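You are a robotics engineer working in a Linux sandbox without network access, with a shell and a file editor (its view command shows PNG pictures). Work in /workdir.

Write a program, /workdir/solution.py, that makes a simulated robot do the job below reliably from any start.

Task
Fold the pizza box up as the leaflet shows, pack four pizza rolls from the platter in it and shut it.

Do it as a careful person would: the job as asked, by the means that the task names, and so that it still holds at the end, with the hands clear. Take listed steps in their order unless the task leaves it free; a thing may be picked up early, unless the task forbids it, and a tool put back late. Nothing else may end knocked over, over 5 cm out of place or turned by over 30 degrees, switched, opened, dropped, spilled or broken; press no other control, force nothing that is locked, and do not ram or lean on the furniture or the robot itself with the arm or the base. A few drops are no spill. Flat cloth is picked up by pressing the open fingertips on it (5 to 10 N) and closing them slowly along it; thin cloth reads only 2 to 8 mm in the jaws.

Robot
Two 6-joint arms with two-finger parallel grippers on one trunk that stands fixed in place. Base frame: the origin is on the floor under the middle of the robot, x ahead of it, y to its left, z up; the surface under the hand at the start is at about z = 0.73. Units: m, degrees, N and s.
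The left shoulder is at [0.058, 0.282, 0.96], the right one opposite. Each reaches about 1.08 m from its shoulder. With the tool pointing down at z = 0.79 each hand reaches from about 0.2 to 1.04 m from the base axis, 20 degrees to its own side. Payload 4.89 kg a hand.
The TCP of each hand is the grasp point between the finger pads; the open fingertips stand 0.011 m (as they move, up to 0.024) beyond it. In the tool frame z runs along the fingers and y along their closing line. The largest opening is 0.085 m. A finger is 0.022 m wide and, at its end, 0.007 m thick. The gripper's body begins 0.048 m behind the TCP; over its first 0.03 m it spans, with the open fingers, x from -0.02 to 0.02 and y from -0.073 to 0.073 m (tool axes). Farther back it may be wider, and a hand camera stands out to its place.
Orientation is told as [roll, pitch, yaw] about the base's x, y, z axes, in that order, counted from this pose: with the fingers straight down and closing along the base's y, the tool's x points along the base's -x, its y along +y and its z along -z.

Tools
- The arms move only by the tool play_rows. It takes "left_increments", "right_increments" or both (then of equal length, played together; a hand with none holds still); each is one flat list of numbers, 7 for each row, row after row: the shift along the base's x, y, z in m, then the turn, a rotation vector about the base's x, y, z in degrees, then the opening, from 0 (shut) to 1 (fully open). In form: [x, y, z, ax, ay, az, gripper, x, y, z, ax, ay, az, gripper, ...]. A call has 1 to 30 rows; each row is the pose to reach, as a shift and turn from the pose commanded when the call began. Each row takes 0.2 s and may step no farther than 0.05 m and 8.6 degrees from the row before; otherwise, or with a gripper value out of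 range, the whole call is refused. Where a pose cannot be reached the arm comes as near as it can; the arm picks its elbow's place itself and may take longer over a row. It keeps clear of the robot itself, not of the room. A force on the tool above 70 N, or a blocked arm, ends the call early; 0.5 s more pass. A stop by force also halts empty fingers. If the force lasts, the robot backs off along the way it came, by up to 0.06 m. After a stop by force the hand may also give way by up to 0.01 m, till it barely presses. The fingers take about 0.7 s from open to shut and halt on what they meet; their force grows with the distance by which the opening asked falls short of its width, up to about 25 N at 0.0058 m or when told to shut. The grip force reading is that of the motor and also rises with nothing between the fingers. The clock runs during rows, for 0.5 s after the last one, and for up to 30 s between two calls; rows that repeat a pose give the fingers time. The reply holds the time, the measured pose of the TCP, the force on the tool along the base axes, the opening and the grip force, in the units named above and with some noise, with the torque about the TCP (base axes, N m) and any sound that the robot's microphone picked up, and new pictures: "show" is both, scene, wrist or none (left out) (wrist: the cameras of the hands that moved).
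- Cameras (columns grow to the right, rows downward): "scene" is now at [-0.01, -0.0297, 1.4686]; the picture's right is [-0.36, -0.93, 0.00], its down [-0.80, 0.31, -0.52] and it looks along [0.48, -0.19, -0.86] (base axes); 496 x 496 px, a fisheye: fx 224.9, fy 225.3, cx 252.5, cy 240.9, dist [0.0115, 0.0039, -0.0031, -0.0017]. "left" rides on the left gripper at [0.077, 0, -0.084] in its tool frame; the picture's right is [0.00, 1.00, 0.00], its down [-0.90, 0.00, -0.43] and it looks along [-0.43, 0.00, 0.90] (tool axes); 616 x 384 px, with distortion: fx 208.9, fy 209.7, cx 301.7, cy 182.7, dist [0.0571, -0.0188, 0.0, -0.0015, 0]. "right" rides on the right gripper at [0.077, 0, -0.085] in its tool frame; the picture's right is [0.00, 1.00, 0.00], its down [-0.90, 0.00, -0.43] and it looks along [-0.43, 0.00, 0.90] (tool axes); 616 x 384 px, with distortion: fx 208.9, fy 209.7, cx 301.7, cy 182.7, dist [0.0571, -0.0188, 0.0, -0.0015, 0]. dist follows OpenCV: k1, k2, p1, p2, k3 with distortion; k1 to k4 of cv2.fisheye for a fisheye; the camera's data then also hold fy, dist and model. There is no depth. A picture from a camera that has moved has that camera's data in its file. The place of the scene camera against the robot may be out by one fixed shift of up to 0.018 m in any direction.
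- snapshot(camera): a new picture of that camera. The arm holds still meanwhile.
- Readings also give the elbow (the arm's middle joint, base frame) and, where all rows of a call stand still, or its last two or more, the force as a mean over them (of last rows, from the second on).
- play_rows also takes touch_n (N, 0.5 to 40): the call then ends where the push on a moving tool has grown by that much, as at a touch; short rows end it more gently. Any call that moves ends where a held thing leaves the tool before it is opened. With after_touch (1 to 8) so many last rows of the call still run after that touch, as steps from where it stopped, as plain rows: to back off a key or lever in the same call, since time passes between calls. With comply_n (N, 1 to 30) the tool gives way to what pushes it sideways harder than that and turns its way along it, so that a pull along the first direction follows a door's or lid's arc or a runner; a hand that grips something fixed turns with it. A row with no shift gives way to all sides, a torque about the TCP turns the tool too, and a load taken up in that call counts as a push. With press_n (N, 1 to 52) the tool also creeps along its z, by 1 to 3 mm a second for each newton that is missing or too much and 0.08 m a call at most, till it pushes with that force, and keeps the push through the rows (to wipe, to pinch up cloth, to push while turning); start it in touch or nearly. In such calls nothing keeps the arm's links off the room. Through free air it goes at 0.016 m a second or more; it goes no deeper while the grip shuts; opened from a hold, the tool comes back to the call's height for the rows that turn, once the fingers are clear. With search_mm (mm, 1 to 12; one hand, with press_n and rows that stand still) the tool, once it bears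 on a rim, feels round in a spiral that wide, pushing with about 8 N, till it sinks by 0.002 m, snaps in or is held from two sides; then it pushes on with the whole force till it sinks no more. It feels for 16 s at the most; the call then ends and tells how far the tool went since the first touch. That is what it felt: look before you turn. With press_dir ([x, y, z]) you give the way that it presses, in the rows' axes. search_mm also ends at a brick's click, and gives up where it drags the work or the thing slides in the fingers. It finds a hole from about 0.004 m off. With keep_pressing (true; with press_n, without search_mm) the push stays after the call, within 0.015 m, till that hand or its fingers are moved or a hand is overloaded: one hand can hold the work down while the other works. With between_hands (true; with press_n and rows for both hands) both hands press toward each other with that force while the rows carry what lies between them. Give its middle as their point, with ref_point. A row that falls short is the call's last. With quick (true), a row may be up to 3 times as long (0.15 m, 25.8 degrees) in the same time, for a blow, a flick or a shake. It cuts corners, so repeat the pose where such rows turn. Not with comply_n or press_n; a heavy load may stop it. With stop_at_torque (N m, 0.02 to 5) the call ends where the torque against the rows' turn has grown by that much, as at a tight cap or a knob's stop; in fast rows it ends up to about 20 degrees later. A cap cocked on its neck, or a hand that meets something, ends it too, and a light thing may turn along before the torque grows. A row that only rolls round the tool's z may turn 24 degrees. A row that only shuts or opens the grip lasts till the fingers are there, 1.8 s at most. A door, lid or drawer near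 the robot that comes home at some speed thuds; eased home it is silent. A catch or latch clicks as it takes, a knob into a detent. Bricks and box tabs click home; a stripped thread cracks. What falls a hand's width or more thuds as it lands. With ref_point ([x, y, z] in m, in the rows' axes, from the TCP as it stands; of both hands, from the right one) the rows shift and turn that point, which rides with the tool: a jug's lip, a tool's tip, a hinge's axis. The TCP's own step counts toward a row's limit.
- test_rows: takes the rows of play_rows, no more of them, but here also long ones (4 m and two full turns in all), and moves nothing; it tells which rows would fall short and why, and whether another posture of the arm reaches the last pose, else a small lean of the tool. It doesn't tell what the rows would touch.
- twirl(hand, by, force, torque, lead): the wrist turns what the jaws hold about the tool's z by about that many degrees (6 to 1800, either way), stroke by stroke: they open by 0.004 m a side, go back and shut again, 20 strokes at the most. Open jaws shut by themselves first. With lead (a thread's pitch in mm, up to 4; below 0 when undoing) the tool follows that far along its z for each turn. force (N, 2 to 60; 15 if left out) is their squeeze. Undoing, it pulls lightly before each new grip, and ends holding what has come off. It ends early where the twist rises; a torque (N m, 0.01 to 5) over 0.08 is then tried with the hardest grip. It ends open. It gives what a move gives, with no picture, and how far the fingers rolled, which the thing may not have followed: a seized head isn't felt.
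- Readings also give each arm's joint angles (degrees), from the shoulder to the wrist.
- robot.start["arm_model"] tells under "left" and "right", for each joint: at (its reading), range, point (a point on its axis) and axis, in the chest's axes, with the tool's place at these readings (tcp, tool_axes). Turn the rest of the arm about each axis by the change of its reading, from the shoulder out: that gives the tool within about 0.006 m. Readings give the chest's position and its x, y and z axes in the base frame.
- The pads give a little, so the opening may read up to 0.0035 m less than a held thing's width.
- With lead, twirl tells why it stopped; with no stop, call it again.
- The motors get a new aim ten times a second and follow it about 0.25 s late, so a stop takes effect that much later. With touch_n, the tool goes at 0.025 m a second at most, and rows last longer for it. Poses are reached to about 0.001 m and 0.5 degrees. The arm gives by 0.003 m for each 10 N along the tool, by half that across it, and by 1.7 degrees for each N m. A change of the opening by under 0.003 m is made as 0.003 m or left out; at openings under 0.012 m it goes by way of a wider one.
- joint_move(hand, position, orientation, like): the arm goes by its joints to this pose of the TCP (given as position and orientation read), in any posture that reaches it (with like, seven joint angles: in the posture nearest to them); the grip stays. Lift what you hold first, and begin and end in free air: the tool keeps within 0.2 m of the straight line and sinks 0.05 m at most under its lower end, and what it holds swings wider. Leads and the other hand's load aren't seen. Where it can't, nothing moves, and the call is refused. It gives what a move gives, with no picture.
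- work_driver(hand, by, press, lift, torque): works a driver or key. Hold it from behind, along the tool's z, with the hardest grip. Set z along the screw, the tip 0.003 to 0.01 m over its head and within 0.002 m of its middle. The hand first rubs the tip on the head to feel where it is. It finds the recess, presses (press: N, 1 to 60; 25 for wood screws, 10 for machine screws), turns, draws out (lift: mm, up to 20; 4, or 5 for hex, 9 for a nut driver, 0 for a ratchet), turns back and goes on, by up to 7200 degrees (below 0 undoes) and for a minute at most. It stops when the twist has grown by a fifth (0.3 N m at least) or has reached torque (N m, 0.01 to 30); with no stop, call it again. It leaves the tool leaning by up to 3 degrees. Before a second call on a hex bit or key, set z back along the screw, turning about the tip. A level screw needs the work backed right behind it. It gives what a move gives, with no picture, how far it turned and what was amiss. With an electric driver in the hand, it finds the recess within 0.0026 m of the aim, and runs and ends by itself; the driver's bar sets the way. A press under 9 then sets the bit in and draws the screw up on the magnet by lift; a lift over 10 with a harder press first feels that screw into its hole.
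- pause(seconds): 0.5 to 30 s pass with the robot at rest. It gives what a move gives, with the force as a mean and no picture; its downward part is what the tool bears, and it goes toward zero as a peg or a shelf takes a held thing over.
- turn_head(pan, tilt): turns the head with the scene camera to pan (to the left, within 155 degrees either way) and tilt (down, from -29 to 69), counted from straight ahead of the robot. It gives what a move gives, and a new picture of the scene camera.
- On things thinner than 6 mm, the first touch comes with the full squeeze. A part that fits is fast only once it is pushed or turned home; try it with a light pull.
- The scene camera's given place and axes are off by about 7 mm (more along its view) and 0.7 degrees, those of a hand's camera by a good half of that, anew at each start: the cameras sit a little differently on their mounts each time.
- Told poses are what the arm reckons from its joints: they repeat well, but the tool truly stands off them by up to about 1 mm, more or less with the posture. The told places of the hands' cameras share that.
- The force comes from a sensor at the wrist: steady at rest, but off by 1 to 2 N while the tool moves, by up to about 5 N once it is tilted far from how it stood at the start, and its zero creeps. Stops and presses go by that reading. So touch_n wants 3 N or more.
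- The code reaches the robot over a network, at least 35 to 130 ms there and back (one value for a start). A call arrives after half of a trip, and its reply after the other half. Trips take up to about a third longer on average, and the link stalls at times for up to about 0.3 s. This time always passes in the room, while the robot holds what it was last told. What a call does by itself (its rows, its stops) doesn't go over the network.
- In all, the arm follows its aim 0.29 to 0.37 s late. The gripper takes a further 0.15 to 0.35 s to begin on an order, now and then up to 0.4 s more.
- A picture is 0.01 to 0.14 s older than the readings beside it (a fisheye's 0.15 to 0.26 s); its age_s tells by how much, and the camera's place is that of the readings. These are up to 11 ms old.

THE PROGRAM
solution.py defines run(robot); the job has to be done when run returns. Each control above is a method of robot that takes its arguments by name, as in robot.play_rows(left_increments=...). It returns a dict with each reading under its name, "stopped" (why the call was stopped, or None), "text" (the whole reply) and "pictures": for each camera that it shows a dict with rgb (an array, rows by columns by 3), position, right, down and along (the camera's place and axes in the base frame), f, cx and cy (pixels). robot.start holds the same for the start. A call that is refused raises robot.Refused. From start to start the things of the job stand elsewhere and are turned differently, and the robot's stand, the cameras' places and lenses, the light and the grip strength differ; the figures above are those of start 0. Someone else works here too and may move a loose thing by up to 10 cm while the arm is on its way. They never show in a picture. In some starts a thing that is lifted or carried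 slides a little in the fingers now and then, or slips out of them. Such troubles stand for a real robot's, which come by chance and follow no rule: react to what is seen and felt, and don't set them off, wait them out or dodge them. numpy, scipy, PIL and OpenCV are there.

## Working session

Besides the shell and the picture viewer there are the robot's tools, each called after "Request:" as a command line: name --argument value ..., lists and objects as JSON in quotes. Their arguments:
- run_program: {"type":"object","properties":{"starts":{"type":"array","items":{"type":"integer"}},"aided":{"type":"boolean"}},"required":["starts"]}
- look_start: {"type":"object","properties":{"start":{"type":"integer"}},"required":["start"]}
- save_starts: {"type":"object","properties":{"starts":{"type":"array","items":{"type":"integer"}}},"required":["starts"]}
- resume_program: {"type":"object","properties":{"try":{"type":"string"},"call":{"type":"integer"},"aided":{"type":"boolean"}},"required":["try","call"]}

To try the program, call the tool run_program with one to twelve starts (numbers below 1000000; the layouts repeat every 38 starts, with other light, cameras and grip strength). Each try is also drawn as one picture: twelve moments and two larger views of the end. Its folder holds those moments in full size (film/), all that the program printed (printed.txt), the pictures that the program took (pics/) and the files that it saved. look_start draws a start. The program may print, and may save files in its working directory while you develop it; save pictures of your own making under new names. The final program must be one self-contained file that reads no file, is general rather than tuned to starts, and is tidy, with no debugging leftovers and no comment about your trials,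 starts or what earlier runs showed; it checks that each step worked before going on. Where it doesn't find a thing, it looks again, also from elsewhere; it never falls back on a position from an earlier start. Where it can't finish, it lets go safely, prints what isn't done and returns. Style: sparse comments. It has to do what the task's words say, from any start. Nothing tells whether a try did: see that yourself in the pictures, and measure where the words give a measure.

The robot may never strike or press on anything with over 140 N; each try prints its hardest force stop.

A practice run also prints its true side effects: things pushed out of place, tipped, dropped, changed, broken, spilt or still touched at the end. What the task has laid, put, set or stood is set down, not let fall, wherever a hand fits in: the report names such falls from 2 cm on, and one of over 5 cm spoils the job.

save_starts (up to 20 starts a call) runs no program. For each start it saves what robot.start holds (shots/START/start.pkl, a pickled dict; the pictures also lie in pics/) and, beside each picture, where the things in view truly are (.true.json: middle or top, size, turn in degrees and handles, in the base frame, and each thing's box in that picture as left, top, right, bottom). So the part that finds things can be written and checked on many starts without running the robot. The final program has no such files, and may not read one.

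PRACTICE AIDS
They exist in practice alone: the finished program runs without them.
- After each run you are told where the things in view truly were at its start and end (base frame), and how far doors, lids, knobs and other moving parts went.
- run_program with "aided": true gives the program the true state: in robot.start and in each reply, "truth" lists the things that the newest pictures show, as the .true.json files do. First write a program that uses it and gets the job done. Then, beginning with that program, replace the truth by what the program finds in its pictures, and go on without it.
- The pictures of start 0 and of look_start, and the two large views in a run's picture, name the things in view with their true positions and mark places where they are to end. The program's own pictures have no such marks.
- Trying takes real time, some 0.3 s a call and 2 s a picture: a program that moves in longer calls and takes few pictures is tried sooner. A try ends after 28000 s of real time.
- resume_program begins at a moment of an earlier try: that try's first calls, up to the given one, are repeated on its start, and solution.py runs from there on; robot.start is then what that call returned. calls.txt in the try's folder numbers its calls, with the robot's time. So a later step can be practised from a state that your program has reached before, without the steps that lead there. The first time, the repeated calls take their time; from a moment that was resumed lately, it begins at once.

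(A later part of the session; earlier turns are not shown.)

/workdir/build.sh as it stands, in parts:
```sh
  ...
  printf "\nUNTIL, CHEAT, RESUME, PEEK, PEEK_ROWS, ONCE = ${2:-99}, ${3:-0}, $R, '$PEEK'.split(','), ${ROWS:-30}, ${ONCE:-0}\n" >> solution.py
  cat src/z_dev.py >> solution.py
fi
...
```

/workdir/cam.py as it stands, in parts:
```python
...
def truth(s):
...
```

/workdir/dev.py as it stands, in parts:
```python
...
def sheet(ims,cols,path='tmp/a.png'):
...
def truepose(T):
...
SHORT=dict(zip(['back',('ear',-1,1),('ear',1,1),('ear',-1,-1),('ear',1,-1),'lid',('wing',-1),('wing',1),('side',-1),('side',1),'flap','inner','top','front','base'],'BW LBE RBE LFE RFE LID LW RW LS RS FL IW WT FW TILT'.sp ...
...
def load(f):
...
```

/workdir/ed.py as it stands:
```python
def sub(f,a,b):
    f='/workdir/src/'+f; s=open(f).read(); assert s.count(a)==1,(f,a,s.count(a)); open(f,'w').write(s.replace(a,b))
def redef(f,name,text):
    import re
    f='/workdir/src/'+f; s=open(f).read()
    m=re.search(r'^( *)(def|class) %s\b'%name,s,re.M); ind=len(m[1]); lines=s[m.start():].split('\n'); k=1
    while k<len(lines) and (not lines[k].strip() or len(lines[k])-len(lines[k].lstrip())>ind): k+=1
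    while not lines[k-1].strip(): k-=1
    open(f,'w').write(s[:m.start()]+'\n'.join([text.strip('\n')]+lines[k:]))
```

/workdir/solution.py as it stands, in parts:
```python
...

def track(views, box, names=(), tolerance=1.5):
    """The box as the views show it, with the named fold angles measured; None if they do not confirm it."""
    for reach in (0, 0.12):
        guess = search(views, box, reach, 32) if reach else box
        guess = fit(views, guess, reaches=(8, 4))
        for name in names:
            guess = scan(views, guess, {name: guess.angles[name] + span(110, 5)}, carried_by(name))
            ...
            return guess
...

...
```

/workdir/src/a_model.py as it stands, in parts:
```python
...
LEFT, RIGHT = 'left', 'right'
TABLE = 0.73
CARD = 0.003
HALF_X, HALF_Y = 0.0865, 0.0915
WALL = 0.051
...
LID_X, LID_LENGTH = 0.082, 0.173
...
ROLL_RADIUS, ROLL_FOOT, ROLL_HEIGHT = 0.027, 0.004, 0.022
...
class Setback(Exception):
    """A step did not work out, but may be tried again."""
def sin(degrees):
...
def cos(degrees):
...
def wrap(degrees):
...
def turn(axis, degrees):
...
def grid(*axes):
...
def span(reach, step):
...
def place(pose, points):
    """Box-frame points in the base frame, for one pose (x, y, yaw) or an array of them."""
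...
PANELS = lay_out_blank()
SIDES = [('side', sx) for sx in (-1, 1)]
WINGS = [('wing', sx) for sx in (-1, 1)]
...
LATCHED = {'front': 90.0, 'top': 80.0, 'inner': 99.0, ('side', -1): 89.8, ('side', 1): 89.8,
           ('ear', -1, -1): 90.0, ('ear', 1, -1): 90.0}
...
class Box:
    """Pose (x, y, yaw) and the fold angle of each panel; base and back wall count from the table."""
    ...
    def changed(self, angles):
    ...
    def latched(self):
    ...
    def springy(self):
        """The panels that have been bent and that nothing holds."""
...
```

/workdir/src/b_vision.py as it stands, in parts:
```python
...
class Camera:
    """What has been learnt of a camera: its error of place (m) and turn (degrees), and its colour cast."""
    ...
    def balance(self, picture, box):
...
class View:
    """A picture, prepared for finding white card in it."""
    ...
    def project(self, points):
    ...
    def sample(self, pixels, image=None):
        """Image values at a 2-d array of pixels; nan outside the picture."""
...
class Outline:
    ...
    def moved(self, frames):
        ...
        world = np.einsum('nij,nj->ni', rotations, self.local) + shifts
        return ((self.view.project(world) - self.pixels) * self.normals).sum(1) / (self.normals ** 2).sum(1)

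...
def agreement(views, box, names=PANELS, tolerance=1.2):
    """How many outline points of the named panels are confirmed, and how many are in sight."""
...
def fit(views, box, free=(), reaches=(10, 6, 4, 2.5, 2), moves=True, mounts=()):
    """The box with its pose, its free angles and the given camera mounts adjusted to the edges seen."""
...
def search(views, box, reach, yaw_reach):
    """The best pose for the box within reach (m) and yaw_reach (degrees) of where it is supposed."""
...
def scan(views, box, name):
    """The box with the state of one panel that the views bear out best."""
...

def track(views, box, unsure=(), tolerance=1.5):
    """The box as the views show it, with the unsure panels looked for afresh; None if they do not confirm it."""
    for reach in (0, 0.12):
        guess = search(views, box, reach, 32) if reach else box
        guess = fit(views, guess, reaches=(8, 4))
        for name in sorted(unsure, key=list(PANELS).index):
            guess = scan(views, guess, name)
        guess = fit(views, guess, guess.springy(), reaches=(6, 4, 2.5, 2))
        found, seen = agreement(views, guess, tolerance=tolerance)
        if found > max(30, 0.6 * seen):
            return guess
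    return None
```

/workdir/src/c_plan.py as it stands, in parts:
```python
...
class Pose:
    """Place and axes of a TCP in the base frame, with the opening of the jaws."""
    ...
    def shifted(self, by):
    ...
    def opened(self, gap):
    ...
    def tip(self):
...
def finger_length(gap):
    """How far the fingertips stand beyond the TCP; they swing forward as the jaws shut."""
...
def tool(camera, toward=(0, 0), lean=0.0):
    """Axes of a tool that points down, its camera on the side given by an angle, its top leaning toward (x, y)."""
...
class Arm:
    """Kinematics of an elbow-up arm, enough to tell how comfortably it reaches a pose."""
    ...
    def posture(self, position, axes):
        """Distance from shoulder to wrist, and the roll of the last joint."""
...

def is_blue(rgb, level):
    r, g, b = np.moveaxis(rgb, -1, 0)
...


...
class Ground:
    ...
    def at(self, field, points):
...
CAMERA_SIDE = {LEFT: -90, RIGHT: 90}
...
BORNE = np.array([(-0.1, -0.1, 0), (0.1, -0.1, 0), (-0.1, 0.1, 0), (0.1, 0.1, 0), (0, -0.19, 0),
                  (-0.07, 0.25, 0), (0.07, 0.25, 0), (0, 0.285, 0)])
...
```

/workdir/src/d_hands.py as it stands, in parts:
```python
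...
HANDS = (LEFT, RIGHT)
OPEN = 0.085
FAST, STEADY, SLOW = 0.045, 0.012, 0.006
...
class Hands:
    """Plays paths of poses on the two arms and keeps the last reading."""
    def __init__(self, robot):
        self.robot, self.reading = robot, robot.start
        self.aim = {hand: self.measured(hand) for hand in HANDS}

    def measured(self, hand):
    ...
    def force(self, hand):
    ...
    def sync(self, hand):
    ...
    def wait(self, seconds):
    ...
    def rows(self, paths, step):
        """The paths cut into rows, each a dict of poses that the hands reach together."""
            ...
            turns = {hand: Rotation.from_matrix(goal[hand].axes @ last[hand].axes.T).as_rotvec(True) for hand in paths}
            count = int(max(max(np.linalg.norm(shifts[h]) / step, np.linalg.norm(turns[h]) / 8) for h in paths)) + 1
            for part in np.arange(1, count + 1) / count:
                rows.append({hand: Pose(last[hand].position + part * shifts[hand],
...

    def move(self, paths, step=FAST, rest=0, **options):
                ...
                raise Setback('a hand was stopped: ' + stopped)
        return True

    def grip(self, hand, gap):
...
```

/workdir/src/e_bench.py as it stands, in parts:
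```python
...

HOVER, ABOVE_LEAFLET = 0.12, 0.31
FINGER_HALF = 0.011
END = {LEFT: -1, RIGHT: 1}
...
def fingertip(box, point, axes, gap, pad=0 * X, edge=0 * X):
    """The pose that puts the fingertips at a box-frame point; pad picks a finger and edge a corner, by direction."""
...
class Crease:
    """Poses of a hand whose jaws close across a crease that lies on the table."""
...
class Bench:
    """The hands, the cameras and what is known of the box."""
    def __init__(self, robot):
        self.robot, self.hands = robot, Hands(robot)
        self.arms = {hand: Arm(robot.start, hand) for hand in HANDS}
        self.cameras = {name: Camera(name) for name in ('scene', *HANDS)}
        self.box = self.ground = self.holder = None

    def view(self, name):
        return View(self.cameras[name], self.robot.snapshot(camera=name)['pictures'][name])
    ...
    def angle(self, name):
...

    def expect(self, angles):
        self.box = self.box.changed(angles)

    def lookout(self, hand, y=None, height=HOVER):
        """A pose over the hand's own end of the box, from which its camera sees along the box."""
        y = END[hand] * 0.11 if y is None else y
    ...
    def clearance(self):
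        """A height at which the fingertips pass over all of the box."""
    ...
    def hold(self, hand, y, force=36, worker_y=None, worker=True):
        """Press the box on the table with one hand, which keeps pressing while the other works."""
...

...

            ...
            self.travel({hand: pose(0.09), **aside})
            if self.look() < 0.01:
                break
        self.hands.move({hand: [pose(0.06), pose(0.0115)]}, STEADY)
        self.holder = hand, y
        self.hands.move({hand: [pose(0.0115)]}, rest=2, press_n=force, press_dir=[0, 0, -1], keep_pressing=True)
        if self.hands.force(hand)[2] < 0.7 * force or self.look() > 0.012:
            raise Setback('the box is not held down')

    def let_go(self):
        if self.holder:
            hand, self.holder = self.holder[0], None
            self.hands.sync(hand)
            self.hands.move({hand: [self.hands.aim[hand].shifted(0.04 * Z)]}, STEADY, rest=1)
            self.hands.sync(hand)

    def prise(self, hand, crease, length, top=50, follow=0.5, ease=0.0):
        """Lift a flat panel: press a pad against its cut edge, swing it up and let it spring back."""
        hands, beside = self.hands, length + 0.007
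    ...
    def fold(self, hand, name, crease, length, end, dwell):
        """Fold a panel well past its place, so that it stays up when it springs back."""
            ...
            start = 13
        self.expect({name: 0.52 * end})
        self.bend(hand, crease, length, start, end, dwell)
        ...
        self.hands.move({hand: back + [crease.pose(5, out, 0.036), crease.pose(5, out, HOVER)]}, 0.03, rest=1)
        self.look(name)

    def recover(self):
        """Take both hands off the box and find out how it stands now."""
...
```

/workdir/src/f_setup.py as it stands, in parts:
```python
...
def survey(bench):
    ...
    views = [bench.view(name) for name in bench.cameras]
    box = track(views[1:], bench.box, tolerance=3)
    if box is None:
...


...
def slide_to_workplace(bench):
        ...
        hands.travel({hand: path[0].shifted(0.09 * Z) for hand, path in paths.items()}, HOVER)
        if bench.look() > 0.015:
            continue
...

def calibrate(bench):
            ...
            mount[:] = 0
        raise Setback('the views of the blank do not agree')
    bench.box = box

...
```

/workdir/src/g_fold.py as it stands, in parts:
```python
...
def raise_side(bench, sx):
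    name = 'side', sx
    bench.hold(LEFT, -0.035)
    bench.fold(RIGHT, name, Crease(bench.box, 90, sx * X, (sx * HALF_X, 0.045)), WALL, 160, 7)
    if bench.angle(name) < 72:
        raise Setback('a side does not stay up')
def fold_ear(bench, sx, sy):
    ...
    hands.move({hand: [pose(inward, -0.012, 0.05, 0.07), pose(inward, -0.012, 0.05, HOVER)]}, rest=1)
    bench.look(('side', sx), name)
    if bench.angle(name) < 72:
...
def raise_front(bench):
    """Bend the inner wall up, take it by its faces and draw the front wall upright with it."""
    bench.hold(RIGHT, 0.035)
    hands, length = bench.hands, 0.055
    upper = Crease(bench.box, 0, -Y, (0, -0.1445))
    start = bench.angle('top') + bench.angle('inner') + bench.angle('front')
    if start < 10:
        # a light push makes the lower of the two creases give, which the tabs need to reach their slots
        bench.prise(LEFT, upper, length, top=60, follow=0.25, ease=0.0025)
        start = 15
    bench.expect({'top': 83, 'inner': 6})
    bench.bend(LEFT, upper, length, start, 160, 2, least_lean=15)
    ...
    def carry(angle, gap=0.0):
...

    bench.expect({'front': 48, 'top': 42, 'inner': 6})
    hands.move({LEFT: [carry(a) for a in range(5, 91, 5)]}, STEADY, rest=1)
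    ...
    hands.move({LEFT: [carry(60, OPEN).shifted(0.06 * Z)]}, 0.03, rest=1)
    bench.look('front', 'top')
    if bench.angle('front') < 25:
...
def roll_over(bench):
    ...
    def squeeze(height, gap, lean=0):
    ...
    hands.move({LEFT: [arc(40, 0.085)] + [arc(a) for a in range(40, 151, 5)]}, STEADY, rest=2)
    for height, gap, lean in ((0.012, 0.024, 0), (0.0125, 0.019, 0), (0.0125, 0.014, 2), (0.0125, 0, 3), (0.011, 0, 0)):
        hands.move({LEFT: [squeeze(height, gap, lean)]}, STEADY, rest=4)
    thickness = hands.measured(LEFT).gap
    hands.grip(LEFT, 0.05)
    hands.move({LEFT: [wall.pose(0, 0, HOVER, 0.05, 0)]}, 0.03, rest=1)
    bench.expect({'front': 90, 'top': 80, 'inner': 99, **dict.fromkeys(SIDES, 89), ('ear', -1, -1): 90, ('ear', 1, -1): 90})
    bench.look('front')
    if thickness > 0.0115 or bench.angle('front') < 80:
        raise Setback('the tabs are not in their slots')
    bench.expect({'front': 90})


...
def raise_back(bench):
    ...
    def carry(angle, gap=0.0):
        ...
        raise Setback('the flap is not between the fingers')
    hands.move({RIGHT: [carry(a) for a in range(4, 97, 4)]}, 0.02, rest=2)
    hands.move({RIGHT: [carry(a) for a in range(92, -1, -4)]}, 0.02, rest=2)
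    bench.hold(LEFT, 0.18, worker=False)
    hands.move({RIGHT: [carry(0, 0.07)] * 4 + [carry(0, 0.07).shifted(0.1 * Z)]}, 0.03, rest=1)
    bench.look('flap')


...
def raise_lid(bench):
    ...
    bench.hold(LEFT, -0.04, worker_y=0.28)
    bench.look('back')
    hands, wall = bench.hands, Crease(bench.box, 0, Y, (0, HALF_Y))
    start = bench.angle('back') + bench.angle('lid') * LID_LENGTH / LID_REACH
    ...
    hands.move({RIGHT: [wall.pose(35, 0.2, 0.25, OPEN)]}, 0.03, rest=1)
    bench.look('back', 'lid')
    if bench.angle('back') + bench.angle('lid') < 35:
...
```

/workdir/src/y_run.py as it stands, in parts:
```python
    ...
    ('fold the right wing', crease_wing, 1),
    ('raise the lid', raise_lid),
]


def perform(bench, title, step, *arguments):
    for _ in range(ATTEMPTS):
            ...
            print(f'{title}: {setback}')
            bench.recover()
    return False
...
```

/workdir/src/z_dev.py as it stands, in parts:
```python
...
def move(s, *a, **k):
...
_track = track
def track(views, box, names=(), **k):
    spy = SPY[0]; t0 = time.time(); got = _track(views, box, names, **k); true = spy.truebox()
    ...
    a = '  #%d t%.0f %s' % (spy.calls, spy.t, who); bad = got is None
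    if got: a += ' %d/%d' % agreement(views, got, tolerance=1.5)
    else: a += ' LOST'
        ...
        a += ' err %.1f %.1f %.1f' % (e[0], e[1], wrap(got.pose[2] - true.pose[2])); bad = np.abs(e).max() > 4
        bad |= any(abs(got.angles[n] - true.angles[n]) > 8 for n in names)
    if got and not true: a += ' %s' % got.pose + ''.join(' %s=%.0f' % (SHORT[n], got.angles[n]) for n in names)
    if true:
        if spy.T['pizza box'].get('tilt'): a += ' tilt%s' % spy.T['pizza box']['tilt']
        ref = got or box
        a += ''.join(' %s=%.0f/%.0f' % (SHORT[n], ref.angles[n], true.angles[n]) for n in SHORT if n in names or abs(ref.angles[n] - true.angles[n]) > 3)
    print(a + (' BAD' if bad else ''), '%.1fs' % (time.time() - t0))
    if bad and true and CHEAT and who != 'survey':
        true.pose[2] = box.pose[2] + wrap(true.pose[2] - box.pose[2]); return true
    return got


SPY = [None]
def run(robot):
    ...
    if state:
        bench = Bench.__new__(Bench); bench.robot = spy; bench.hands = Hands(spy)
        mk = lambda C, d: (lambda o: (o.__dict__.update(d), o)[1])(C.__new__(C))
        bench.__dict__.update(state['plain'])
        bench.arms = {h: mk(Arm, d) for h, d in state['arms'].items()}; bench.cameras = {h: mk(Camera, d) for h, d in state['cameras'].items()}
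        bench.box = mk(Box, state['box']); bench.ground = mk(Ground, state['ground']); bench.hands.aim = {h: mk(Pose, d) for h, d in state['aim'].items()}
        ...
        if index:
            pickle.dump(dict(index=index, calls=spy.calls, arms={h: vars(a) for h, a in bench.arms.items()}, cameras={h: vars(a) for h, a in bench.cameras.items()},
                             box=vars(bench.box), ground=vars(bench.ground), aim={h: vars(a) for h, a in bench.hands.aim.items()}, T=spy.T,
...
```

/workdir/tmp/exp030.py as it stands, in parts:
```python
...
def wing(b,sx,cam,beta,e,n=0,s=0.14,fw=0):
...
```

```bash
cd /workdir && python3 - <<'E'
from ed import *
# vision: tolerance scales the fit
redef('b_vision.py','track','''
def track(views, box, unsure=(), tolerance=1.5):
    """The box as the views show it, with the unsure panels looked for afresh; None if they do not confirm it."""
    for reach in (0, 0.12):
        guess = search(views, box, reach, 32) if reach else box
        guess = fit(views, guess, reaches=np.array([6.5, 2.5]) + tolerance)
        for name in PANELS:
            if name in unsure:
                guess = scan(views, guess, name)
        guess = fit(views, guess, guess.springy(), reaches=np.array([4.5, 2.5, 1, 0.5]) + tolerance)
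        found, seen = agreement(views, guess, tolerance=tolerance)
        if found > max(30, 0.58 * seen):
            return guess
    return None
''')
sub('b_vision.py',"/ (self.normals ** 2).sum(1)","/ ((self.normals ** 2).sum(1) + 1e-9)")
# hands know their arms
sub('d_hands.py',"""        self.aim = {hand: self.measured(hand) for hand in HANDS}
""","""        self.arms = {hand: Arm(robot.start, hand) for hand in HANDS}
        self.aim = {hand: self.measured(hand) for hand in HANDS}
""")
redef('d_hands.py','travel','''
    def halfway(self, hand, start, goal):
        """A pose between two others, by way of which the wrist rolls without meeting its stop."""
        arm, middle = self.arms[hand], (start.position + goal.position) / 2
        rolls = [arm.posture(pose.position, pose.axes)[1] for pose in (start, goal)]
        if abs(rolls[1] - rolls[0]) > 150:
            return Pose(middle, tool(arm.posture(middle, tool(0))[1] - np.mean(rolls)), goal.gap)
        half = Rotation.from_matrix(goal.axes @ start.axes.T).as_rotvec(True) / 2
        return Pose(middle, turn(half, 1.0) @ start.axes, goal.gap)

    def travel(self, goals, clearance):
        """Up to the clearance, across and down; ends at rest with the aims checked against the readings."""
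        def path(hand):
            start, end = (pose.shifted(Z * max(0, TABLE + clearance - pose.tip()[2]))
                          for pose in (self.aim[hand], goals[hand]))
            return [start, self.halfway(hand, start, end), end, goals[hand]]

        self.move({hand: path(hand) for hand in goals}, rest=1)
        for hand in goals:
            self.sync(hand)

    def back_off(self, distances):
        """Draw hands back along their fingers."""
        for hand in distances:
            self.sync(hand)
        self.move({hand: [self.aim[hand].shifted(-by * self.aim[hand].axes[:, 2])] for hand, by in distances.items()},
                  0.02, rest=1)
''')
sub('d_hands.py',"""            count = int(max(max(np.linalg.norm(shifts[h]) / step, np.linalg.norm(turns[h]) / 8) for h in paths)) + 1
""","""            count = int(max(max(np.linalg.norm(shifts[h]) / step, np.linalg.norm(turns[h]) / 8) for h in paths)) + 1
""")
sub('e_bench.py',"""        self.arms = {hand: Arm(robot.start, hand) for hand in HANDS}
""","")
sub('e_bench.py',"""        self.box = self.ground = self.holder = None
""","""        self.box = self.ground = self.holder = None
        self.unsure, self.tolerance = set(), 5.0
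""")
redef('e_bench.py','look','''
    def look(self, views=None):
        """Find the box afresh, and the panels that are being worked on; returns how far it has moved."""
        box = track(views or [self.view(hand) for hand in HANDS], self.box, self.unsure, self.tolerance)
        if box is None:
            raise Setback('the box is not seen clearly')
        moved = np.abs(place(box.pose, BORNE) - place(self.box.pose, BORNE)).max()
        self.box = box
        return moved
''')
redef('e_bench.py','expect','''
    def expect(self, angles):
        self.box = self.box.changed(angles)
        self.unsure |= set(angles) - {'top', 'inner', 'lid'}
''')
sub('e_bench.py',"""        self.holder = hand, y
""","""        self.holder = hand, y
        if y > HALF_Y:
            # the creased back wall tips the base up a little while the lid is held flat
            self.box = self.box.changed({'back': 0, 'lid': 0})
            self.expect({'base': 5})
""")
sub('e_bench.py',"""            self.hands.sync(hand)

    def prise""","""            self.hands.sync(hand)
            if self.angle('base'):
                self.box = self.box.changed({'base': 0, 'back': 5})
                self.unsure.discard('base')

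    def prise""")
sub('e_bench.py',"        self.look(name)\n","        self.look()\n")
redef('e_bench.py','recover','''
    def withdraw(self):
        """Open both hands and take them clear above the box."""
        self.let_go()
        for hand in HANDS:
            self.hands.sync(hand)
            if self.hands.aim[hand].gap < 0.06:
                self.hands.grip(hand, max(0.04, self.hands.measured(hand).gap + 0.012))
        self.hands.back_off(dict.fromkeys(HANDS, 0.05))
        self.hands.travel({hand: self.lookout(hand, END[hand] * 0.13 + 0.05, ABOVE_LID) for hand in HANDS}, ABOVE_LID)
''')
sub('e_bench.py',"HOVER, ABOVE_LEAFLET = 0.12, 0.31","HOVER, ABOVE_LID, ABOVE_LEAFLET = 0.12, 0.27, 0.31")
s=open('src/f_setup.py').read().replace('bench.arms','bench.hands.arms').replace("track(views[1:], bench.box, tolerance=3)","track(views[1:], bench.box, (), 4)").replace("""        raise Setback('the views of the blank do not agree')
    bench.box = box""","""        raise Setback('the views of the blank do not agree')
    bench.box, bench.tolerance = box, 1.5""")
open('src/f_setup.py','w').write(s)
sub('y_run.py',"""            return True
""","""            bench.unsure.clear()
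            return True
""")
sub('y_run.py',"bench.recover()","bench.withdraw()")
sub('y_run.py',"""    ('raise the lid', raise_lid),
""","""    ('raise the lid', raise_lid),
    ('pack the rolls', pack_rolls),
    ('tuck the wings in', tuck_wings),
    ('shut the lid', shut_lid),
""")
sub('g_fold.py',"""    bench.hold(LEFT, -0.035)
    bench.fold(RIGHT, name,""","""    bench.hold(LEFT, -0.035)
    bench.expect({('ear', sx, sy): -12 for sy in (-1, 1)})
    bench.fold(RIGHT, name,""")
sub('g_fold.py',"bench.look(('side', sx), name)","bench.look()")
sub('g_fold.py',"bench.expect({'top': 83, 'inner': 6})","bench.expect({'front': 0, 'top': 83, 'inner': 6})")
sub('g_fold.py',"bench.expect({'front': 48, 'top': 42, 'inner': 6})","bench.expect({'front': 47, 'top': 46, 'inner': 4})")
sub('g_fold.py',"bench.look('front', 'top')","bench.look()")
sub('g_fold.py',"""    bench.hold(RIGHT, 0.035)
    hands, length = bench.hands, 0.055
""","""    bench.hold(RIGHT, 0.035)
    if bench.angle('front') > 25:
        return
    hands, length = bench.hands, 0.055
""")
sub('g_fold.py',"""    bench.hold(RIGHT, 0.035)
    hands, wall = bench.hands, Crease(bench.box, 0, -Y, (0, -HALF_Y))
""","""    bench.hold(RIGHT, 0.035)
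    if bench.box.latched():
        return
    bench.expect({'front': 50})
    hands, wall = bench.hands, Crease(bench.box, 0, -Y, (0, -HALF_Y))
""")
sub('g_fold.py',"""    for height, gap, lean in ((0.012, 0.024, 0), (0.0125, 0.019, 0), (0.0125, 0.014, 2), (0.0125, 0, 3), (0.011, 0, 0)):
        hands.move({LEFT: [squeeze(height, gap, lean)]}, STEADY, rest=4)
    thickness = hands.measured(LEFT).gap
""","""    for height, gap, lean in ((0.011, 0.024, 0), (0.0115, 0.019, 0), (0.0115, 0.014, 2)):
        hands.move({LEFT: [squeeze(height, gap, lean)]}, STEADY, rest=3)
    for height, lean in ((0.0115, 3), (0.0135, 7), (0.0155, 11)):
        hands.move({LEFT: [squeeze(height, 0, lean)]}, STEADY, rest=4)
        if hands.measured(LEFT).gap < 0.013:
            break
    hands.move({LEFT: [squeeze(0.0105, 0)]}, STEADY, rest=3)
    thickness = hands.measured(LEFT).gap
""")
sub('g_fold.py',"""    bench.expect({'front': 90, 'top': 80, 'inner': 99, **dict.fromkeys(SIDES, 89), ('ear', -1, -1): 90, ('ear', 1, -1): 90})
    bench.look('front')
    if thickness > 0.0115 or bench.angle('front') < 80:
        raise Setback('the tabs are not in their slots')
    bench.expect({'front': 90})
""","""    if thickness < 0.0115:
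        bench.box = bench.box.changed(LATCHED)
    bench.look()
    if not bench.box.latched():
        raise Setback('the tabs are not in their slots')
""")
sub('g_fold.py',"""    hands.move({RIGHT: [carry(a) for a in range(4, 97, 4)]}, 0.02, rest=2)
    hands.move({RIGHT: [carry(a) for a in range(92, -1, -4)]}, 0.02, rest=2)
    bench.hold(LEFT, 0.18, worker=False)
    hands.move({RIGHT: [carry(0, 0.07)] * 4 + [carry(0, 0.07).shifted(0.1 * Z)]}, 0.03, rest=1)
    bench.look('flap')
""","""    bench.expect({'back': 4})
    hands.move({RIGHT: [carry(a) for a in range(4, 97, 4)]}, 0.02, rest=2)
    hands.move({RIGHT: [carry(a) for a in range(92, -1, -4)]}, 0.02, rest=2)
    bench.expect({'flap': 86})
    bench.unsure.discard('back')
    bench.hold(LEFT, 0.18, worker=False)
    hands.move({RIGHT: [carry(0, 0.07)] * 4 + [carry(0, 0.07).shifted(0.1 * Z)]}, 0.03, rest=1)
    bench.expect({'flap': 50})
    bench.look()
""")
sub('g_fold.py',"    bench.look('back')\n","")
sub('g_fold.py',"bench.look('back', 'lid')","bench.look()")
sub('e_bench.py',"self.expect({name: 0.52 * end})","self.expect({name: 0.55 * end})")
sub('z_dev.py',"def track(views, box, names=(), **k):","def track(views, box, names=(), tolerance=1.5):\n    k = dict(tolerance=tolerance); names = list(names)")
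sub('z_dev.py',"agreement(views, got, tolerance=1.5)","agreement(views, got, **k)")
sub('z_dev.py',"bad |= any(abs(got.angles[n] - true.angles[n]) > 8 for n in names)","bad |= any(abs(got.angles[n] - true.angles[n]) > 10 for n in names if n in true.fresh)")
sub('z_dev.py',"for n in SHORT if n in names or abs(ref.angles[n] - true.angles[n]) > 3)","for n in SHORT if (n in names or abs(ref.angles[n] - true.angles[n]) > 4) and n in true.fresh + ['base'])")
sub('z_dev.py',"        if spy.T['pizza box'].get('tilt'): a += ' tilt%s' % spy.T['pizza box']['tilt']\n","")
sub('z_dev.py',"        true.pose[2] = box.pose[2] + wrap(true.pose[2] - box.pose[2]); return true","        true.pose[2] = box.pose[2] + wrap(true.pose[2] - box.pose[2])\n        true = Box(true.pose, box.changed({n: true.angles[n] for n in true.fresh + ['base'] if abs(true.angles[n] - box.angles[n]) > 2}).angles)\n        return true")
sub('z_dev.py',"bench = Bench.__new__(Bench); bench.robot = spy; bench.hands = Hands(spy)","bench = Bench.__new__(Bench); bench.robot = spy; bench.unsure = set(); bench.tolerance = 1.5\n        robot.start['arm_model'] = state.get('model') or pickle.load(open('/workdir/shots/25/start.pkl', 'rb'))['arm_model']; bench.hands = Hands(spy)")
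sub('z_dev.py',"bench.arms = {h: mk(Arm, d) for h, d in state['arms'].items()}","bench.hands.arms = {h: mk(Arm, d) for h, d in state['arms'].items()}")
sub('z_dev.py',"arms={h: vars(a) for h, a in bench.arms.items()},","model=robot.start['arm_model'], arms={h: vars(a) for h, a in bench.hands.arms.items()},")
E
cat > src/h_pack.py <<'E'


# ---------------------------------------------------------------- packing

SPOTS = [(sx * 0.033, sy * 0.033 + 0.003) for sy in (1, -1) for sx in (-1, 1)]
AROUND_ROLL, ON_ROLL, OFF_ROLL = 0.072, 0.0455, 0.06
GRIP_HEIGHT = 0.013
MOST_TILT_IN_BOX = 20


def find_rolls(view, middle, reach=0.24):
    """Centres of the rolls round a place: the discs that have a roll's colour both at its foot and at its top."""
    cell = 0.002
    steps = span(reach, cell)
    cells = (middle[:2] + grid(steps, steps)).reshape(len(steps), len(steps), 2)
    mask = np.ones(cells.shape[:2], np.float32)
    for height in (ROLL_FOOT + 0.004, ROLL_FOOT + ROLL_HEIGHT - 0.003):
        pixels = view.project(np.dstack([cells, np.full(mask.shape, TABLE + height)]))
        mask = np.minimum(mask, np.nan_to_num(view.sample(pixels, is_roll(view.rgb, view.level).astype(np.float32))))
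    radius = np.hypot(*np.meshgrid(span(0.034, cell), span(0.034, cell)))
    disc, ring = radius < ROLL_RADIUS, (radius >= ROLL_RADIUS) & (radius < 0.034)
    scores = cv2.filter2D(mask, -1, disc / disc.sum() - ring / ring.sum(), borderType=cv2.BORDER_CONSTANT)
    scores, rolls = cv2.GaussianBlur(scores, (0, 0), 1), []
    while scores.max() > 0.45:
        rolls.append(cells[np.unravel_index(scores.argmax(), scores.shape)])
        scores[np.linalg.norm(cells - rolls[-1], axis=2) < 1.6 * ROLL_RADIUS] = 0
    return np.reshape(rolls, (-1, 2))


def in_box_frame(box, points):
    return (points - box.pose[:2]) @ turn(Z, box.pose[2])[:2, :2]


def reach_for(bench, centre, others=(), above=0.0, tilts=range(-24, 57, 2)):
    """The pose that takes a roll with the least tilt and with room for the fingers, and that tilt."""
    arm, aim = bench.hands.arms[LEFT], bench.hands.aim[LEFT]
    cameras, tilts = grid(np.arange(0, 360, 4), np.array(tilts)).T
    axes = tool(cameras) @ turn(Y, tilts)
    along, slant = axes[..., 2], np.abs(sin(tilts))[:, None]
    tips = np.array([*centre, TABLE + GRIP_HEIGHT]) + 0.004 * slant * Z - 0.005 * along * [1, 1, 0]
    positions = tips - along * (finger_length(ON_ROLL) + above)
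    margin = np.minimum(arm.margin(positions, axes), arm.margin(positions - 0.08 * along, axes))
    fingers = tips[:, None, :2] + np.array([-0.04, 0.04])[:, None] * axes[:, None, :2, 1]
    room = np.abs((np.abs(in_box_frame(bench.box, fingers)) - (HALF_X, HALF_Y)).max(-1)).min(1)
    for other in others:
        room = np.minimum(room, np.linalg.norm(fingers - other, axis=-1).min(1) - ROLL_RADIUS)
    room = np.minimum(room, bench.ground.at(bench.ground.leaflet, positions + axes @ [0.08, 0, -0.09]) - 0.03)
    rolling = np.abs(arm.posture(positions, axes)[1] - arm.posture(aim.position, aim.axes)[1])
    costs = (np.abs(tilts) + 0.03 * rolling + 3000 * np.maximum(0, 0.022 - room)
             + 600 * np.maximum(0, 0.012 - margin) + 1000 * (margin < 0))
    best = costs.argmin()
    if margin[best] < 0:
        raise Setback('a roll is out of reach')
    return Pose(positions[best], axes[best], AROUND_ROLL), abs(tilts[best])


def look_for_rolls(bench, middle, distance):
    bench.hands.travel({LEFT: reach_for(bench, middle, above=distance)[0].opened(OPEN)}, HOVER)
    return find_rolls(bench.view(LEFT), middle)


def free_spots(bench):
    """Look into the box; returns the empty spots, and the rolls in sight that are not on one."""
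    for _ in range(3):
        bench.hands.travel({LEFT: bench.lookout(LEFT, 0.02, 0.14).opened(OPEN)}, HOVER)
        views = [bench.view(hand) for hand in HANDS]
        if bench.look(views) < 0.02:
            break
    rolls = find_rolls(views[0], bench.box.pose)
    on_spot = np.linalg.norm(in_box_frame(bench.box, rolls)[:, None] - SPOTS, axis=2) < 0.014
    return [spot for spot, taken in zip(SPOTS, on_spot.any(0)) if not taken], rolls[~on_spot.any(1)]


def unpacked(bench, rolls):
    """Those of the rolls that are not on a spot: first any that lie askew in the box, then the nearest."""
    local = in_box_frame(bench.box, rolls)
    loose = np.linalg.norm(local[:, None] - SPOTS, axis=2).min(1) >= 0.014
    order = np.linalg.norm(rolls - bench.hands.arms[LEFT].base[:2], axis=1) - (np.abs(local).max(1) < HALF_X)
    return rolls[loose][order[loose].argsort()]


def take_roll(bench, centre):
    """Take the roll that lies nearest to a place; returns where it lay and the tilt of the tool."""
    hands, rolls = bench.hands, np.array([centre])
    for _ in range(4):
        others = [roll for roll in rolls if np.linalg.norm(roll - centre) > ROLL_RADIUS]
        pose, tilt = reach_for(bench, centre, others)
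        hover = pose.shifted(-0.075 * pose.axes[:, 2])
        hands.travel({LEFT: hover}, 0.085)
        rolls = find_rolls(bench.view(LEFT), centre)
        loose = unpacked(bench, rolls)
        if not len(loose):
            return None
        seen = loose[np.linalg.norm(loose - centre, axis=1).argmin()]
        shift, centre = np.r_[seen - centre, 0], seen
        if len(rolls) == len(others) + 1 or _:
            if np.linalg.norm(shift) < 0.006 and hands.arms[LEFT].margin(pose.position + shift, pose.axes) > -0.002:
                break
    else:
        return None
    pose, idle = pose.shifted(shift), hands.force(LEFT)
    hands.move({LEFT: [hover.shifted(shift), pose.shifted(-0.022 * pose.axes[:, 2])]}, 0.02)
    if hands.move({LEFT: [pose]}, SLOW, touch_n=4):
        hands.grip(LEFT, ON_ROLL)
    if not holds_roll(hands):
        hands.grip(LEFT, AROUND_ROLL)
        hands.back_off({LEFT: 0.07})
        return None
    return centre, tilt


def holds_roll(hands):
    return hands.aim[LEFT].gap == ON_ROLL and hands.measured(LEFT).gap > ON_ROLL + 0.0009


def put_roll(bench, goal):
    """Carry the roll low, though over the walls of the box, and set it down."""
    hands = bench.hands
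    start = hands.aim[LEFT]
    lifted, above = start.shifted(-0.02 * start.axes[:, 2]), goal.opened(ON_ROLL)
    path = [lifted, hands.halfway(LEFT, lifted, above), above]
    path = [lifted] + [row[LEFT] for row in hands.rows({LEFT: path}, 0.03)][1:]
    for index, pose in enumerate(path):
        distance = np.abs(in_box_frame(bench.box, pose.tip()[:2])).max()
        height = np.interp(distance, [0.15, 0.19], [0.082, 0.052])
        path[index] = pose.shifted(Z * (TABLE + height - pose.tip()[2]))
    hands.move({LEFT: [lifted] + path}, 0.035, rest=1)
    if holds_roll(hands):
        hands.move({LEFT: [above.shifted(0.015 * Z)]}, 0.02)
        hands.move({LEFT: [above]}, SLOW, touch_n=3)
    hands.grip(LEFT, OFF_ROLL)
    hands.back_off({LEFT: 0.07})


def pack_rolls(bench):
    ground, rolls, near = bench.ground, np.zeros((0, 2)), None
    platter = ground.corner + ground.CELL * np.array(np.unravel_index(ground.platter.argmin(), ground.platter.shape))[::-1]
    for _ in range(12):
        spots, beside = free_spots(bench)
        if not spots:
            return
        rolls = unpacked(bench, np.vstack([rolls, beside]))
        for middle, distance in ((platter, 0.15), (platter, 0.28), (bench.box.pose[:2], 0.3)):
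            if len(rolls) < len(spots):
                rolls = unpacked(bench, look_for_rolls(bench, middle, distance))
        if not len(rolls):
            raise Setback('no more rolls are found')
        taken, rolls = take_roll(bench, rolls[0]), rolls[1:]
        if not taken:
            rolls = rolls[:0]
            continue
        centre, tilt = taken
        if tilt > MOST_TILT_IN_BOX and near is not None:
            # too slanted to be set down between the walls: bring it nearer on the platter first
            put_roll(bench, bench.hands.aim[LEFT].shifted(np.r_[near - centre, 0]))
            rolls = np.vstack([near, rolls])
            continue
        near = centre if near is None else near
        x, y = spots[0]
        height = GRIP_HEIGHT - 0.001 + 0.8 * ROLL_RADIUS * sin(tilt)
        put_roll(bench, fingertip(bench.box, (x, y, height), tool(-90 + 45 * np.sign(x * y)), ON_ROLL))
    raise Setback('the rolls are not all in the box')
E
cat > src/i_shut.py <<'E'


# ---------------------------------------------------------------- shutting

def on_lid(box, lid, x, along, above=0.0, back=90):
    """Box-frame point on the outer face of the lid, at these angles of the lid and the back wall."""
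    return box.changed({'back': back, 'lid': lid}).point('lid', (x, HALF_Y + WALL + along, -above))


def block(bench, hand, height):
    """Set a hand's fingertips against its own end of the box, so that the box cannot slide that way."""
    sy = END[hand]

    def pose(away):
        return fingertip(bench.box, (0, sy * (HALF_Y + away), height), tool(CAMERA_SIDE[hand], (0, sy), 25), 0.07,
                         edge=-sy * Y)

    bench.hands.travel({hand: pose(0.03).shifted(0.05 * Z)}, HOVER if hand == LEFT else bench.clearance())
    bench.hands.move({hand: [pose(0.02), pose(0.002)]}, STEADY, rest=1)
    return [pose(0.025), pose(0.025).shifted(0.09 * Z)]


def tuck_wings(bench):
    """Tip the lid forward, push a wing in with each hand and lower the lid until the sides hold the wings."""
    hands = bench.hands
    bench.look()
    if bench.angle('back') > 75 and bench.angle('lid') > 55:
        return
    box, back, lid = bench.box, bench.angle('back'), min(bench.angle('lid'), 35)

    def pose(hand, lid, out, above=0.0, back=90, along=0.15, lean=37):
        """The inner fingertip on the lid and the outer one beside the wing."""
        sx = -END[hand]
        axes = turn(X, -min(55, 0.6 * (180 - back - lid))) @ tool(CAMERA_SIDE[hand], (sx, 0), lean)
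        point = on_lid(box, lid, sx * (LID_X + CARD / 2 + out - 0.05 * cos(37)), along, above, back)
        return fingertip(box, point, axes, 0.05, -sx * X, -Y)

    def both(*places):
        return {hand: [pose(hand, *place) for place in places] for hand in HANDS}

    unblock = block(bench, LEFT, 0.02)
    bench.travel({RIGHT: pose(RIGHT, lid, 0.022, 0.04, back, 0.22, 12)})
    bench.expect({'back': 50, 'lid': 22})
    rising = [pose(RIGHT, lid, 0.022, 0, b, lean=np.interp(b, [back, 90], [12, 37])) for b in np.linspace(back, 90, 10)]
    hands.move({RIGHT: [pose(RIGHT, lid, 0.022, 0.03, back, lean=12)] + rising + [pose(RIGHT, 35, 0.022)]}, 0.02, rest=1)
    hands.move({LEFT: unblock}, 0.03)
    hands.move({LEFT: [pose(LEFT, 35, 0.1, along=0.22), pose(LEFT, 35, 0.05, 0.04), pose(LEFT, 35, 0.022, 0.012)]}, 0.03)
    for push in (-0.009, -0.013, -0.016):
        hands.move(both((35, 0.022), (35, push)), SLOW, rest=1)
        lowered = hands.move(both(*((a, push) for a in range(38, 71, 4))), SLOW, touch_n=7)
        if lowered:
            break
        hands.move(both((35, push), (35, 0.022)), SLOW)
    last = 70 if lowered else 35
    hands.move(both((last, 0.022), (last, 0.03, 0.06)), STEADY, rest=1)
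    if not lowered:
        raise Setback('a wing catches on its side')
    bench.expect({'back': 90, 'lid': 68, **dict.fromkeys(WINGS, 88)})
    hands.travel({hand: bench.lookout(hand, END[hand] * 0.12, 0.17) for hand in HANDS}, 0.17)
    bench.look()
    if bench.angle('back') < 75 or bench.angle('lid') < 55:
        raise Setback('the wings do not hold the lid')


def shut_lid(bench):
    """Guide the flap in behind the front wall and press the lid home."""
    hands, box = bench.hands, bench.box

    def guiding(lid, out, above=0.0):
        """The inner fingertip on the lid and the outer one in front of the flap."""
        point = on_lid(box, lid, 0, LID_LENGTH + CARD / 2 + out - 0.04 * cos(32), above)
        return fingertip(box, point, tool(0, (0, -1), lid - 58), 0.04, Y)

    def pressing(height):
        return fingertip(box, (0, -0.06, height), tool(-90), 0.07)

    unblock = block(bench, RIGHT, 0.04)
    lid = bench.angle('lid')
    bench.expect({'back': 90})
    if lid < 80:
        bench.travel({LEFT: guiding(lid, 0.018, 0.045)})
        hands.move({LEFT: [guiding(lid, 0.018, 0.005), guiding(70, 0.014), guiding(70, -0.007)]}, SLOW, rest=1)
        lowered = hands.move({LEFT: [guiding(a, -0.007) for a in range(72, 81, 2)]}, 0.004, touch_n=6)
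        hands.move({LEFT: [guiding(78, 0.012, 0.003), guiding(78, 0.015, 0.04)]}, STEADY, rest=1)
        if not lowered:
            raise Setback('the flap catches on the front wall')
    hands.travel({LEFT: pressing(0.1)}, HOVER)
    hands.move({LEFT: [pressing(0.085)]}, STEADY)
    hands.move({LEFT: [pressing(WALL + 0.0005)]}, SLOW, touch_n=10)
    hands.wait(4)
    bench.expect({'back': 90, 'lid': 90})
    hands.move({LEFT: [pressing(0.1)], RIGHT: unblock}, STEADY, rest=1)
    hands.travel({hand: bench.lookout(hand, END[hand] * 0.12, 0.15) for hand in HANDS}, 0.15)
    bench.look()
    if bench.angle('back') < 84 or bench.angle('back') + bench.angle('lid') < 175:
        raise Setback('the lid does not stay shut')
E
python3 - <<'E'
from ed import *
sub('c_plan.py',"def is_blue(rgb, level):",'''def is_roll(rgb, level):
    r, g, b = np.moveaxis(rgb, -1, 0)
    return (r > 0.15 * level) & (r - b > 0.5 * r) & (g < 0.7 * r)


def is_blue(rgb, level):''')
E
cat > rolltest.py <<'E'
from dev import *
ims=[]
for s in range(38):
    st=cam.start(s); T=cam.truth(s); rolls=np.array([x['centre'][:2] for k,x in T.items() if k.startswith('roll')]); box=Box(truepose(T))
    c=Camera('left'); c.balance(st['pictures']['left'],box); v=View(c,st['pictures']['left'])
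    got=find_rolls(v,rolls.mean(0)); e=[np.linalg.norm(rolls-g,axis=1).min()*1000 for g in got]
    print(s,np.int32(e),end=' | ')
    p=np.int32(v.project(np.r_[rolls.mean(0),.745])); p=np.clip(p,70,[616-70,384-70]); sl=(slice(p[1]-70,p[1]+70),slice(p[0]-70,p[0]+70))
    ims+=[v.picture['rgb'][sl],np.uint8(is_roll(v.rgb,v.level)[sl][...,None]*[255,255,255])]
sheet(ims,12)
E
python3 rolltest.py
```

```text
0 [ 9  9  6 11] | 1 [3 3 5 1] | 2 [7 6 7] | 3 [6] | 4 [9 6] | 5 [ 5  5  9  8 89] | 6 [5] | 7 [11 10 11] | 8 [11  8 12 11] | 9 [9 9 6 5] | 10 [3 4 4] | 11 [9 7 7] | 12 [13 16 15 14] | 13 [10  9 11] | 14 [11 10] | 15 [0 4 2] | 16 [3 5] | 17 [7 6 9 7] | 18 [3 1] | 19 [15 12] | 20 [7 8] | 21 [11  8  9] | 22 [2 0 1 4] | 23 [11 11 13 11] | 24 [4 4 2] | 25 [1 3] | 26 [12  9 11] | 27 [16 14 15] | 28 [4 0 5] | 29 [3 2] | 30 [0 2 3] | 31 [6 6] | 32 [6 2 4 4] | 33 [10  9  6 11] | 34 [0 2 5] | 35 [2 4] | 36 [5 5 6] | 37 [8 1 4 3] | 
```

View /workdir/tmp/a.png

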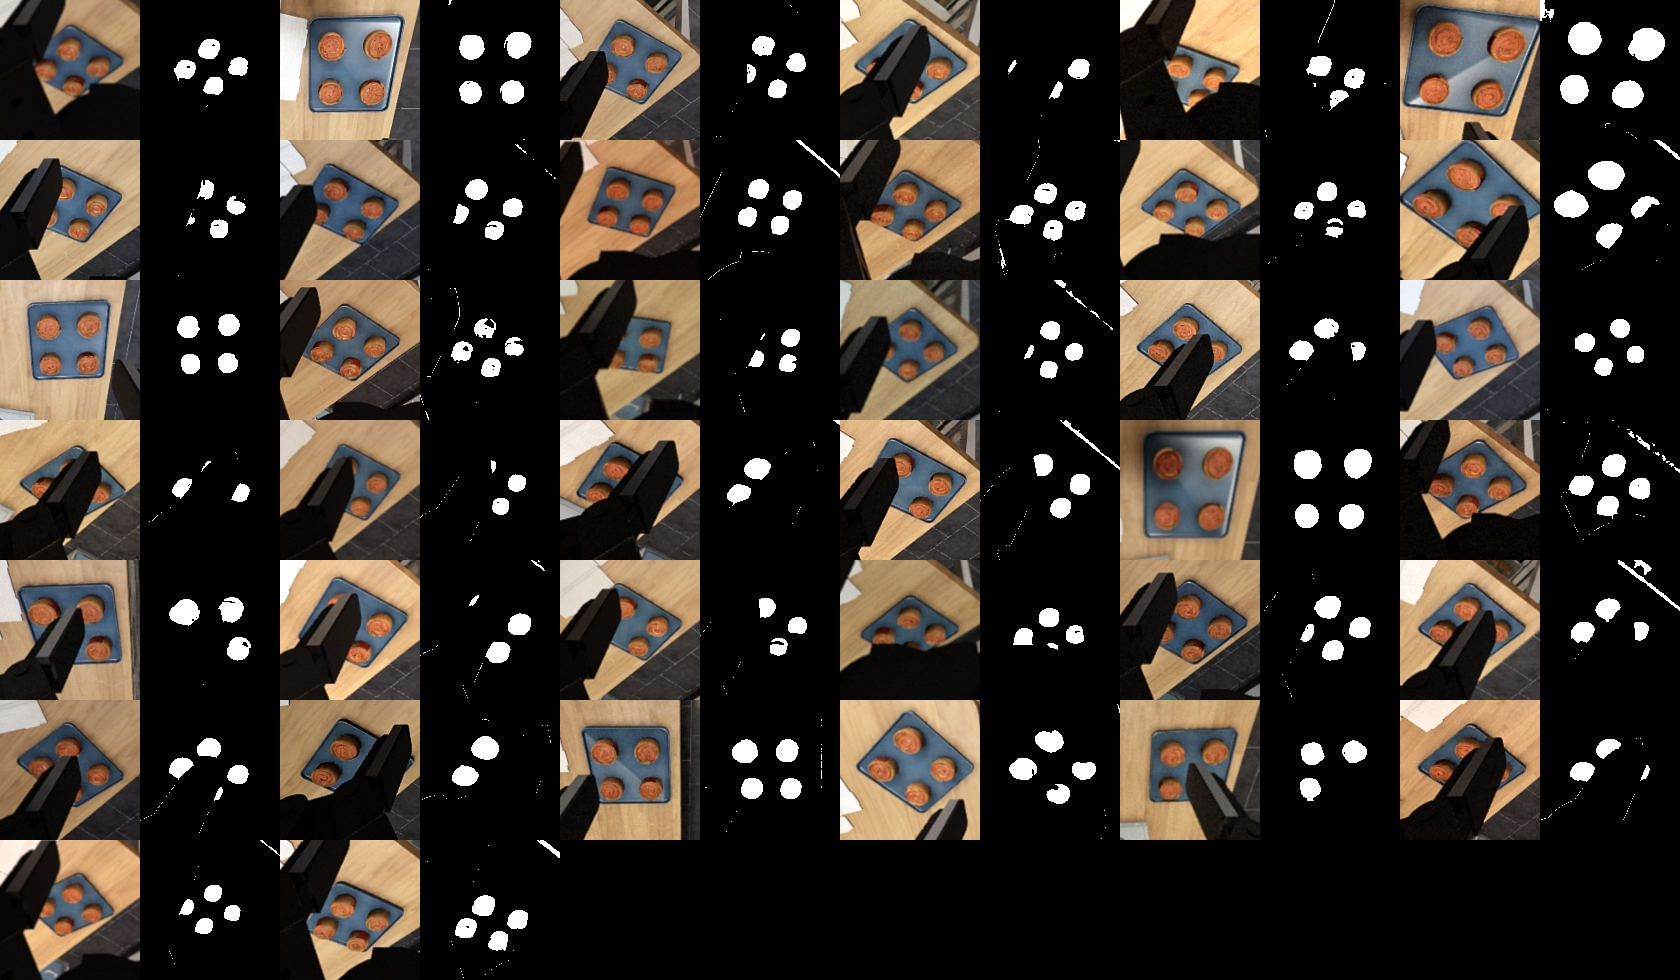

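```bash
cd /workdir && python3 - <<'E'
from dev import *
tr=[];fa=[]
for s in range(38):
    st=cam.start(s); T=cam.truth(s); rolls=np.array([x['centre'][:2] for k,x in T.items() if k.startswith('roll')]); box=Box(truepose(T))
    for h in HANDS:
        c=Camera(h); c.balance(st['pictures'][h],box); v=View(c,st['pictures'][h])
        for g in find_rolls(v,np.array([.7,.1]),.5):
            pts=g+grid(span(.012,.002),span(.012,.002)); rgb=v.sample(v.project(np.c_[pts,np.full(len(pts),.756)])[None],v.rgb)[0]
            q=np.nanmedian(rgb[:,1]/rgb[:,0]); (tr if np.linalg.norm(rolls-g,axis=1).min()<.025 else fa).append((round(float(q),2),s,h[0],round(float(np.nanmedian(rgb[:,0])/v.level),2),g.round(2).tolist()))
print(len(tr),sorted(tr)[:3],sorted(tr)[-6:]); print(sorted(fa))
E
```

```text
154 [(0.5, 23, 'l', 0.7, [0.85, -0.02]), (0.51, 28, 'r', 0.74, [0.94, 0.17]), (0.51, 30, 'l', 0.68, [0.92, 0.08])] [(0.61, 18, 'r', 0.82, [1.04, -0.03]), (0.61, 20, 'r', 0.65, [1.03, 0.13]), (0.61, 26, 'l', 0.89, [0.94, 0.07]), (0.61, 37, 'l', 0.81, [0.9, 0.03]), (0.62, 26, 'r', 0.85, [0.94, 0.06]), (0.65, 4, 'r', 0.9, [1.01, 0.02])]
[(0.66, 8, 'r', 0.34, [0.62, -0.3]), (0.66, 9, 'r', 0.31, [0.48, -0.21]), (0.67, 12, 'r', 0.31, [0.4, -0.09]), (0.67, 30, 'r', 0.38, [0.43, -0.22]), (0.67, 34, 'r', 0.36, [0.48, -0.1]), (0.68, 5, 'l', 0.4, [0.42, 0.51]), (0.68, 15, 'r', 0.33, [0.44, -0.2])]
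```

```bash
cd /workdir && python3 - <<'E'
from ed import *
sub('c_plan.py',"(g < 0.7 * r)","(g < (0.59 + 0.17 * r / level) * r)")
sub('h_pack.py',"""        rolls.append(cells[np.unravel_index(scores.argmax(), scores.shape)])
        scores[np.linalg.norm(cells - rolls[-1], axis=2) < 1.6 * ROLL_RADIUS] = 0
""","""        centre = cells[np.unravel_index(scores.argmax(), scores.shape)]
        distance = np.linalg.norm(cells - centre, axis=2)
        scores[distance < 1.6 * ROLL_RADIUS] = 0
        red, green, _ = view.sample(pixels[distance < 0.7 * ROLL_RADIUS][None], view.rgb)[0].T
        if np.mean(green < 0.62 * red) > 0.25:
            rolls.append(centre)
""")
sub('h_pack.py',"colour both at its foot and at its top.","colour at foot and top, and sauce.")
sub('z_dev.py',"SPY = [None]",'''_find_rolls = find_rolls
def find_rolls(view, middle, *a):
    spy = SPY[0]; got = _find_rolls(view, middle, *a); true = np.array([x['centre'][:2] for x in spy.rolls] or [[9, 9]])
    who = [fr.name for fr in traceback.extract_stack()][-2]
    c = spy.bench.cameras[view.name]
    pickle.dump(dict(pics=[(view.name, view.picture, c.mount.copy(), c.tint)], prior=vars(spy.bench.box), middle=middle, true=None, rolls=true, who=who), open('roll%03d.pkl' % spy.calls, 'wb'))
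    print('  #%d t%.0f %s' % (spy.calls, spy.t, who), *['(%.0f %.0f)e%.0f' % (*in_box_frame(spy.bench.box, g) * 1000, min(99, np.linalg.norm(true - g, axis=1).min() * 1000)) for g in got])
    return got


SPY = [None]''')
E
python3 rolltest.py | tr -d '\n' | cut -c1-700; echo; PEEK=tuck_wings,shut_lid ROWS=12 ONCE=1 ./build.sh dev 99 1 041 13
```

```text
0 [7 8 8 9] | 1 [3 3 5 3] | 2 [7 4 5] | 3 [4] | 4 [7 6] | 5 [5 5 8 9] | 6 [4] | 7 [11 10] | 8 [11 10 12  9] | 9 [9 9 5 7] | 10 [2 3 4] | 11 [9 7 9] | 12 [13 15 14 14] | 13 [10 10 11  7] | 14 [11  8] | 15 [0 4 2] | 16 [3 5] | 17 [6 5 7 7] | 18 [3] | 19 [14 10] | 20 [7 8] | 21 [10  8  9] | 22 [2 0 1 2] | 23 [11  9 11 13] | 24 [4 3 2] | 25 [2 3] | 26 [10 10  9] | 27 [13 14 13] | 28 [4 2 5] | 29 [1 1] | 30 [0 2 2] | 31 [6 6] | 32 [6 4 4 4] | 33 [8 9 7 6] | 34 [0 2 2] | 35 [1 4] | 36 [5 7 6] | 37 [4 8 3 3] | 

resume /workdir/runs/041_start25/state13.pkl call 191
1639 solution.py
```

```bash
cd /workdir
PEEK=tuck_wings,shut_lid ROWS=12 ./build.sh dev 99 1
```

```text
1639 solution.py
```

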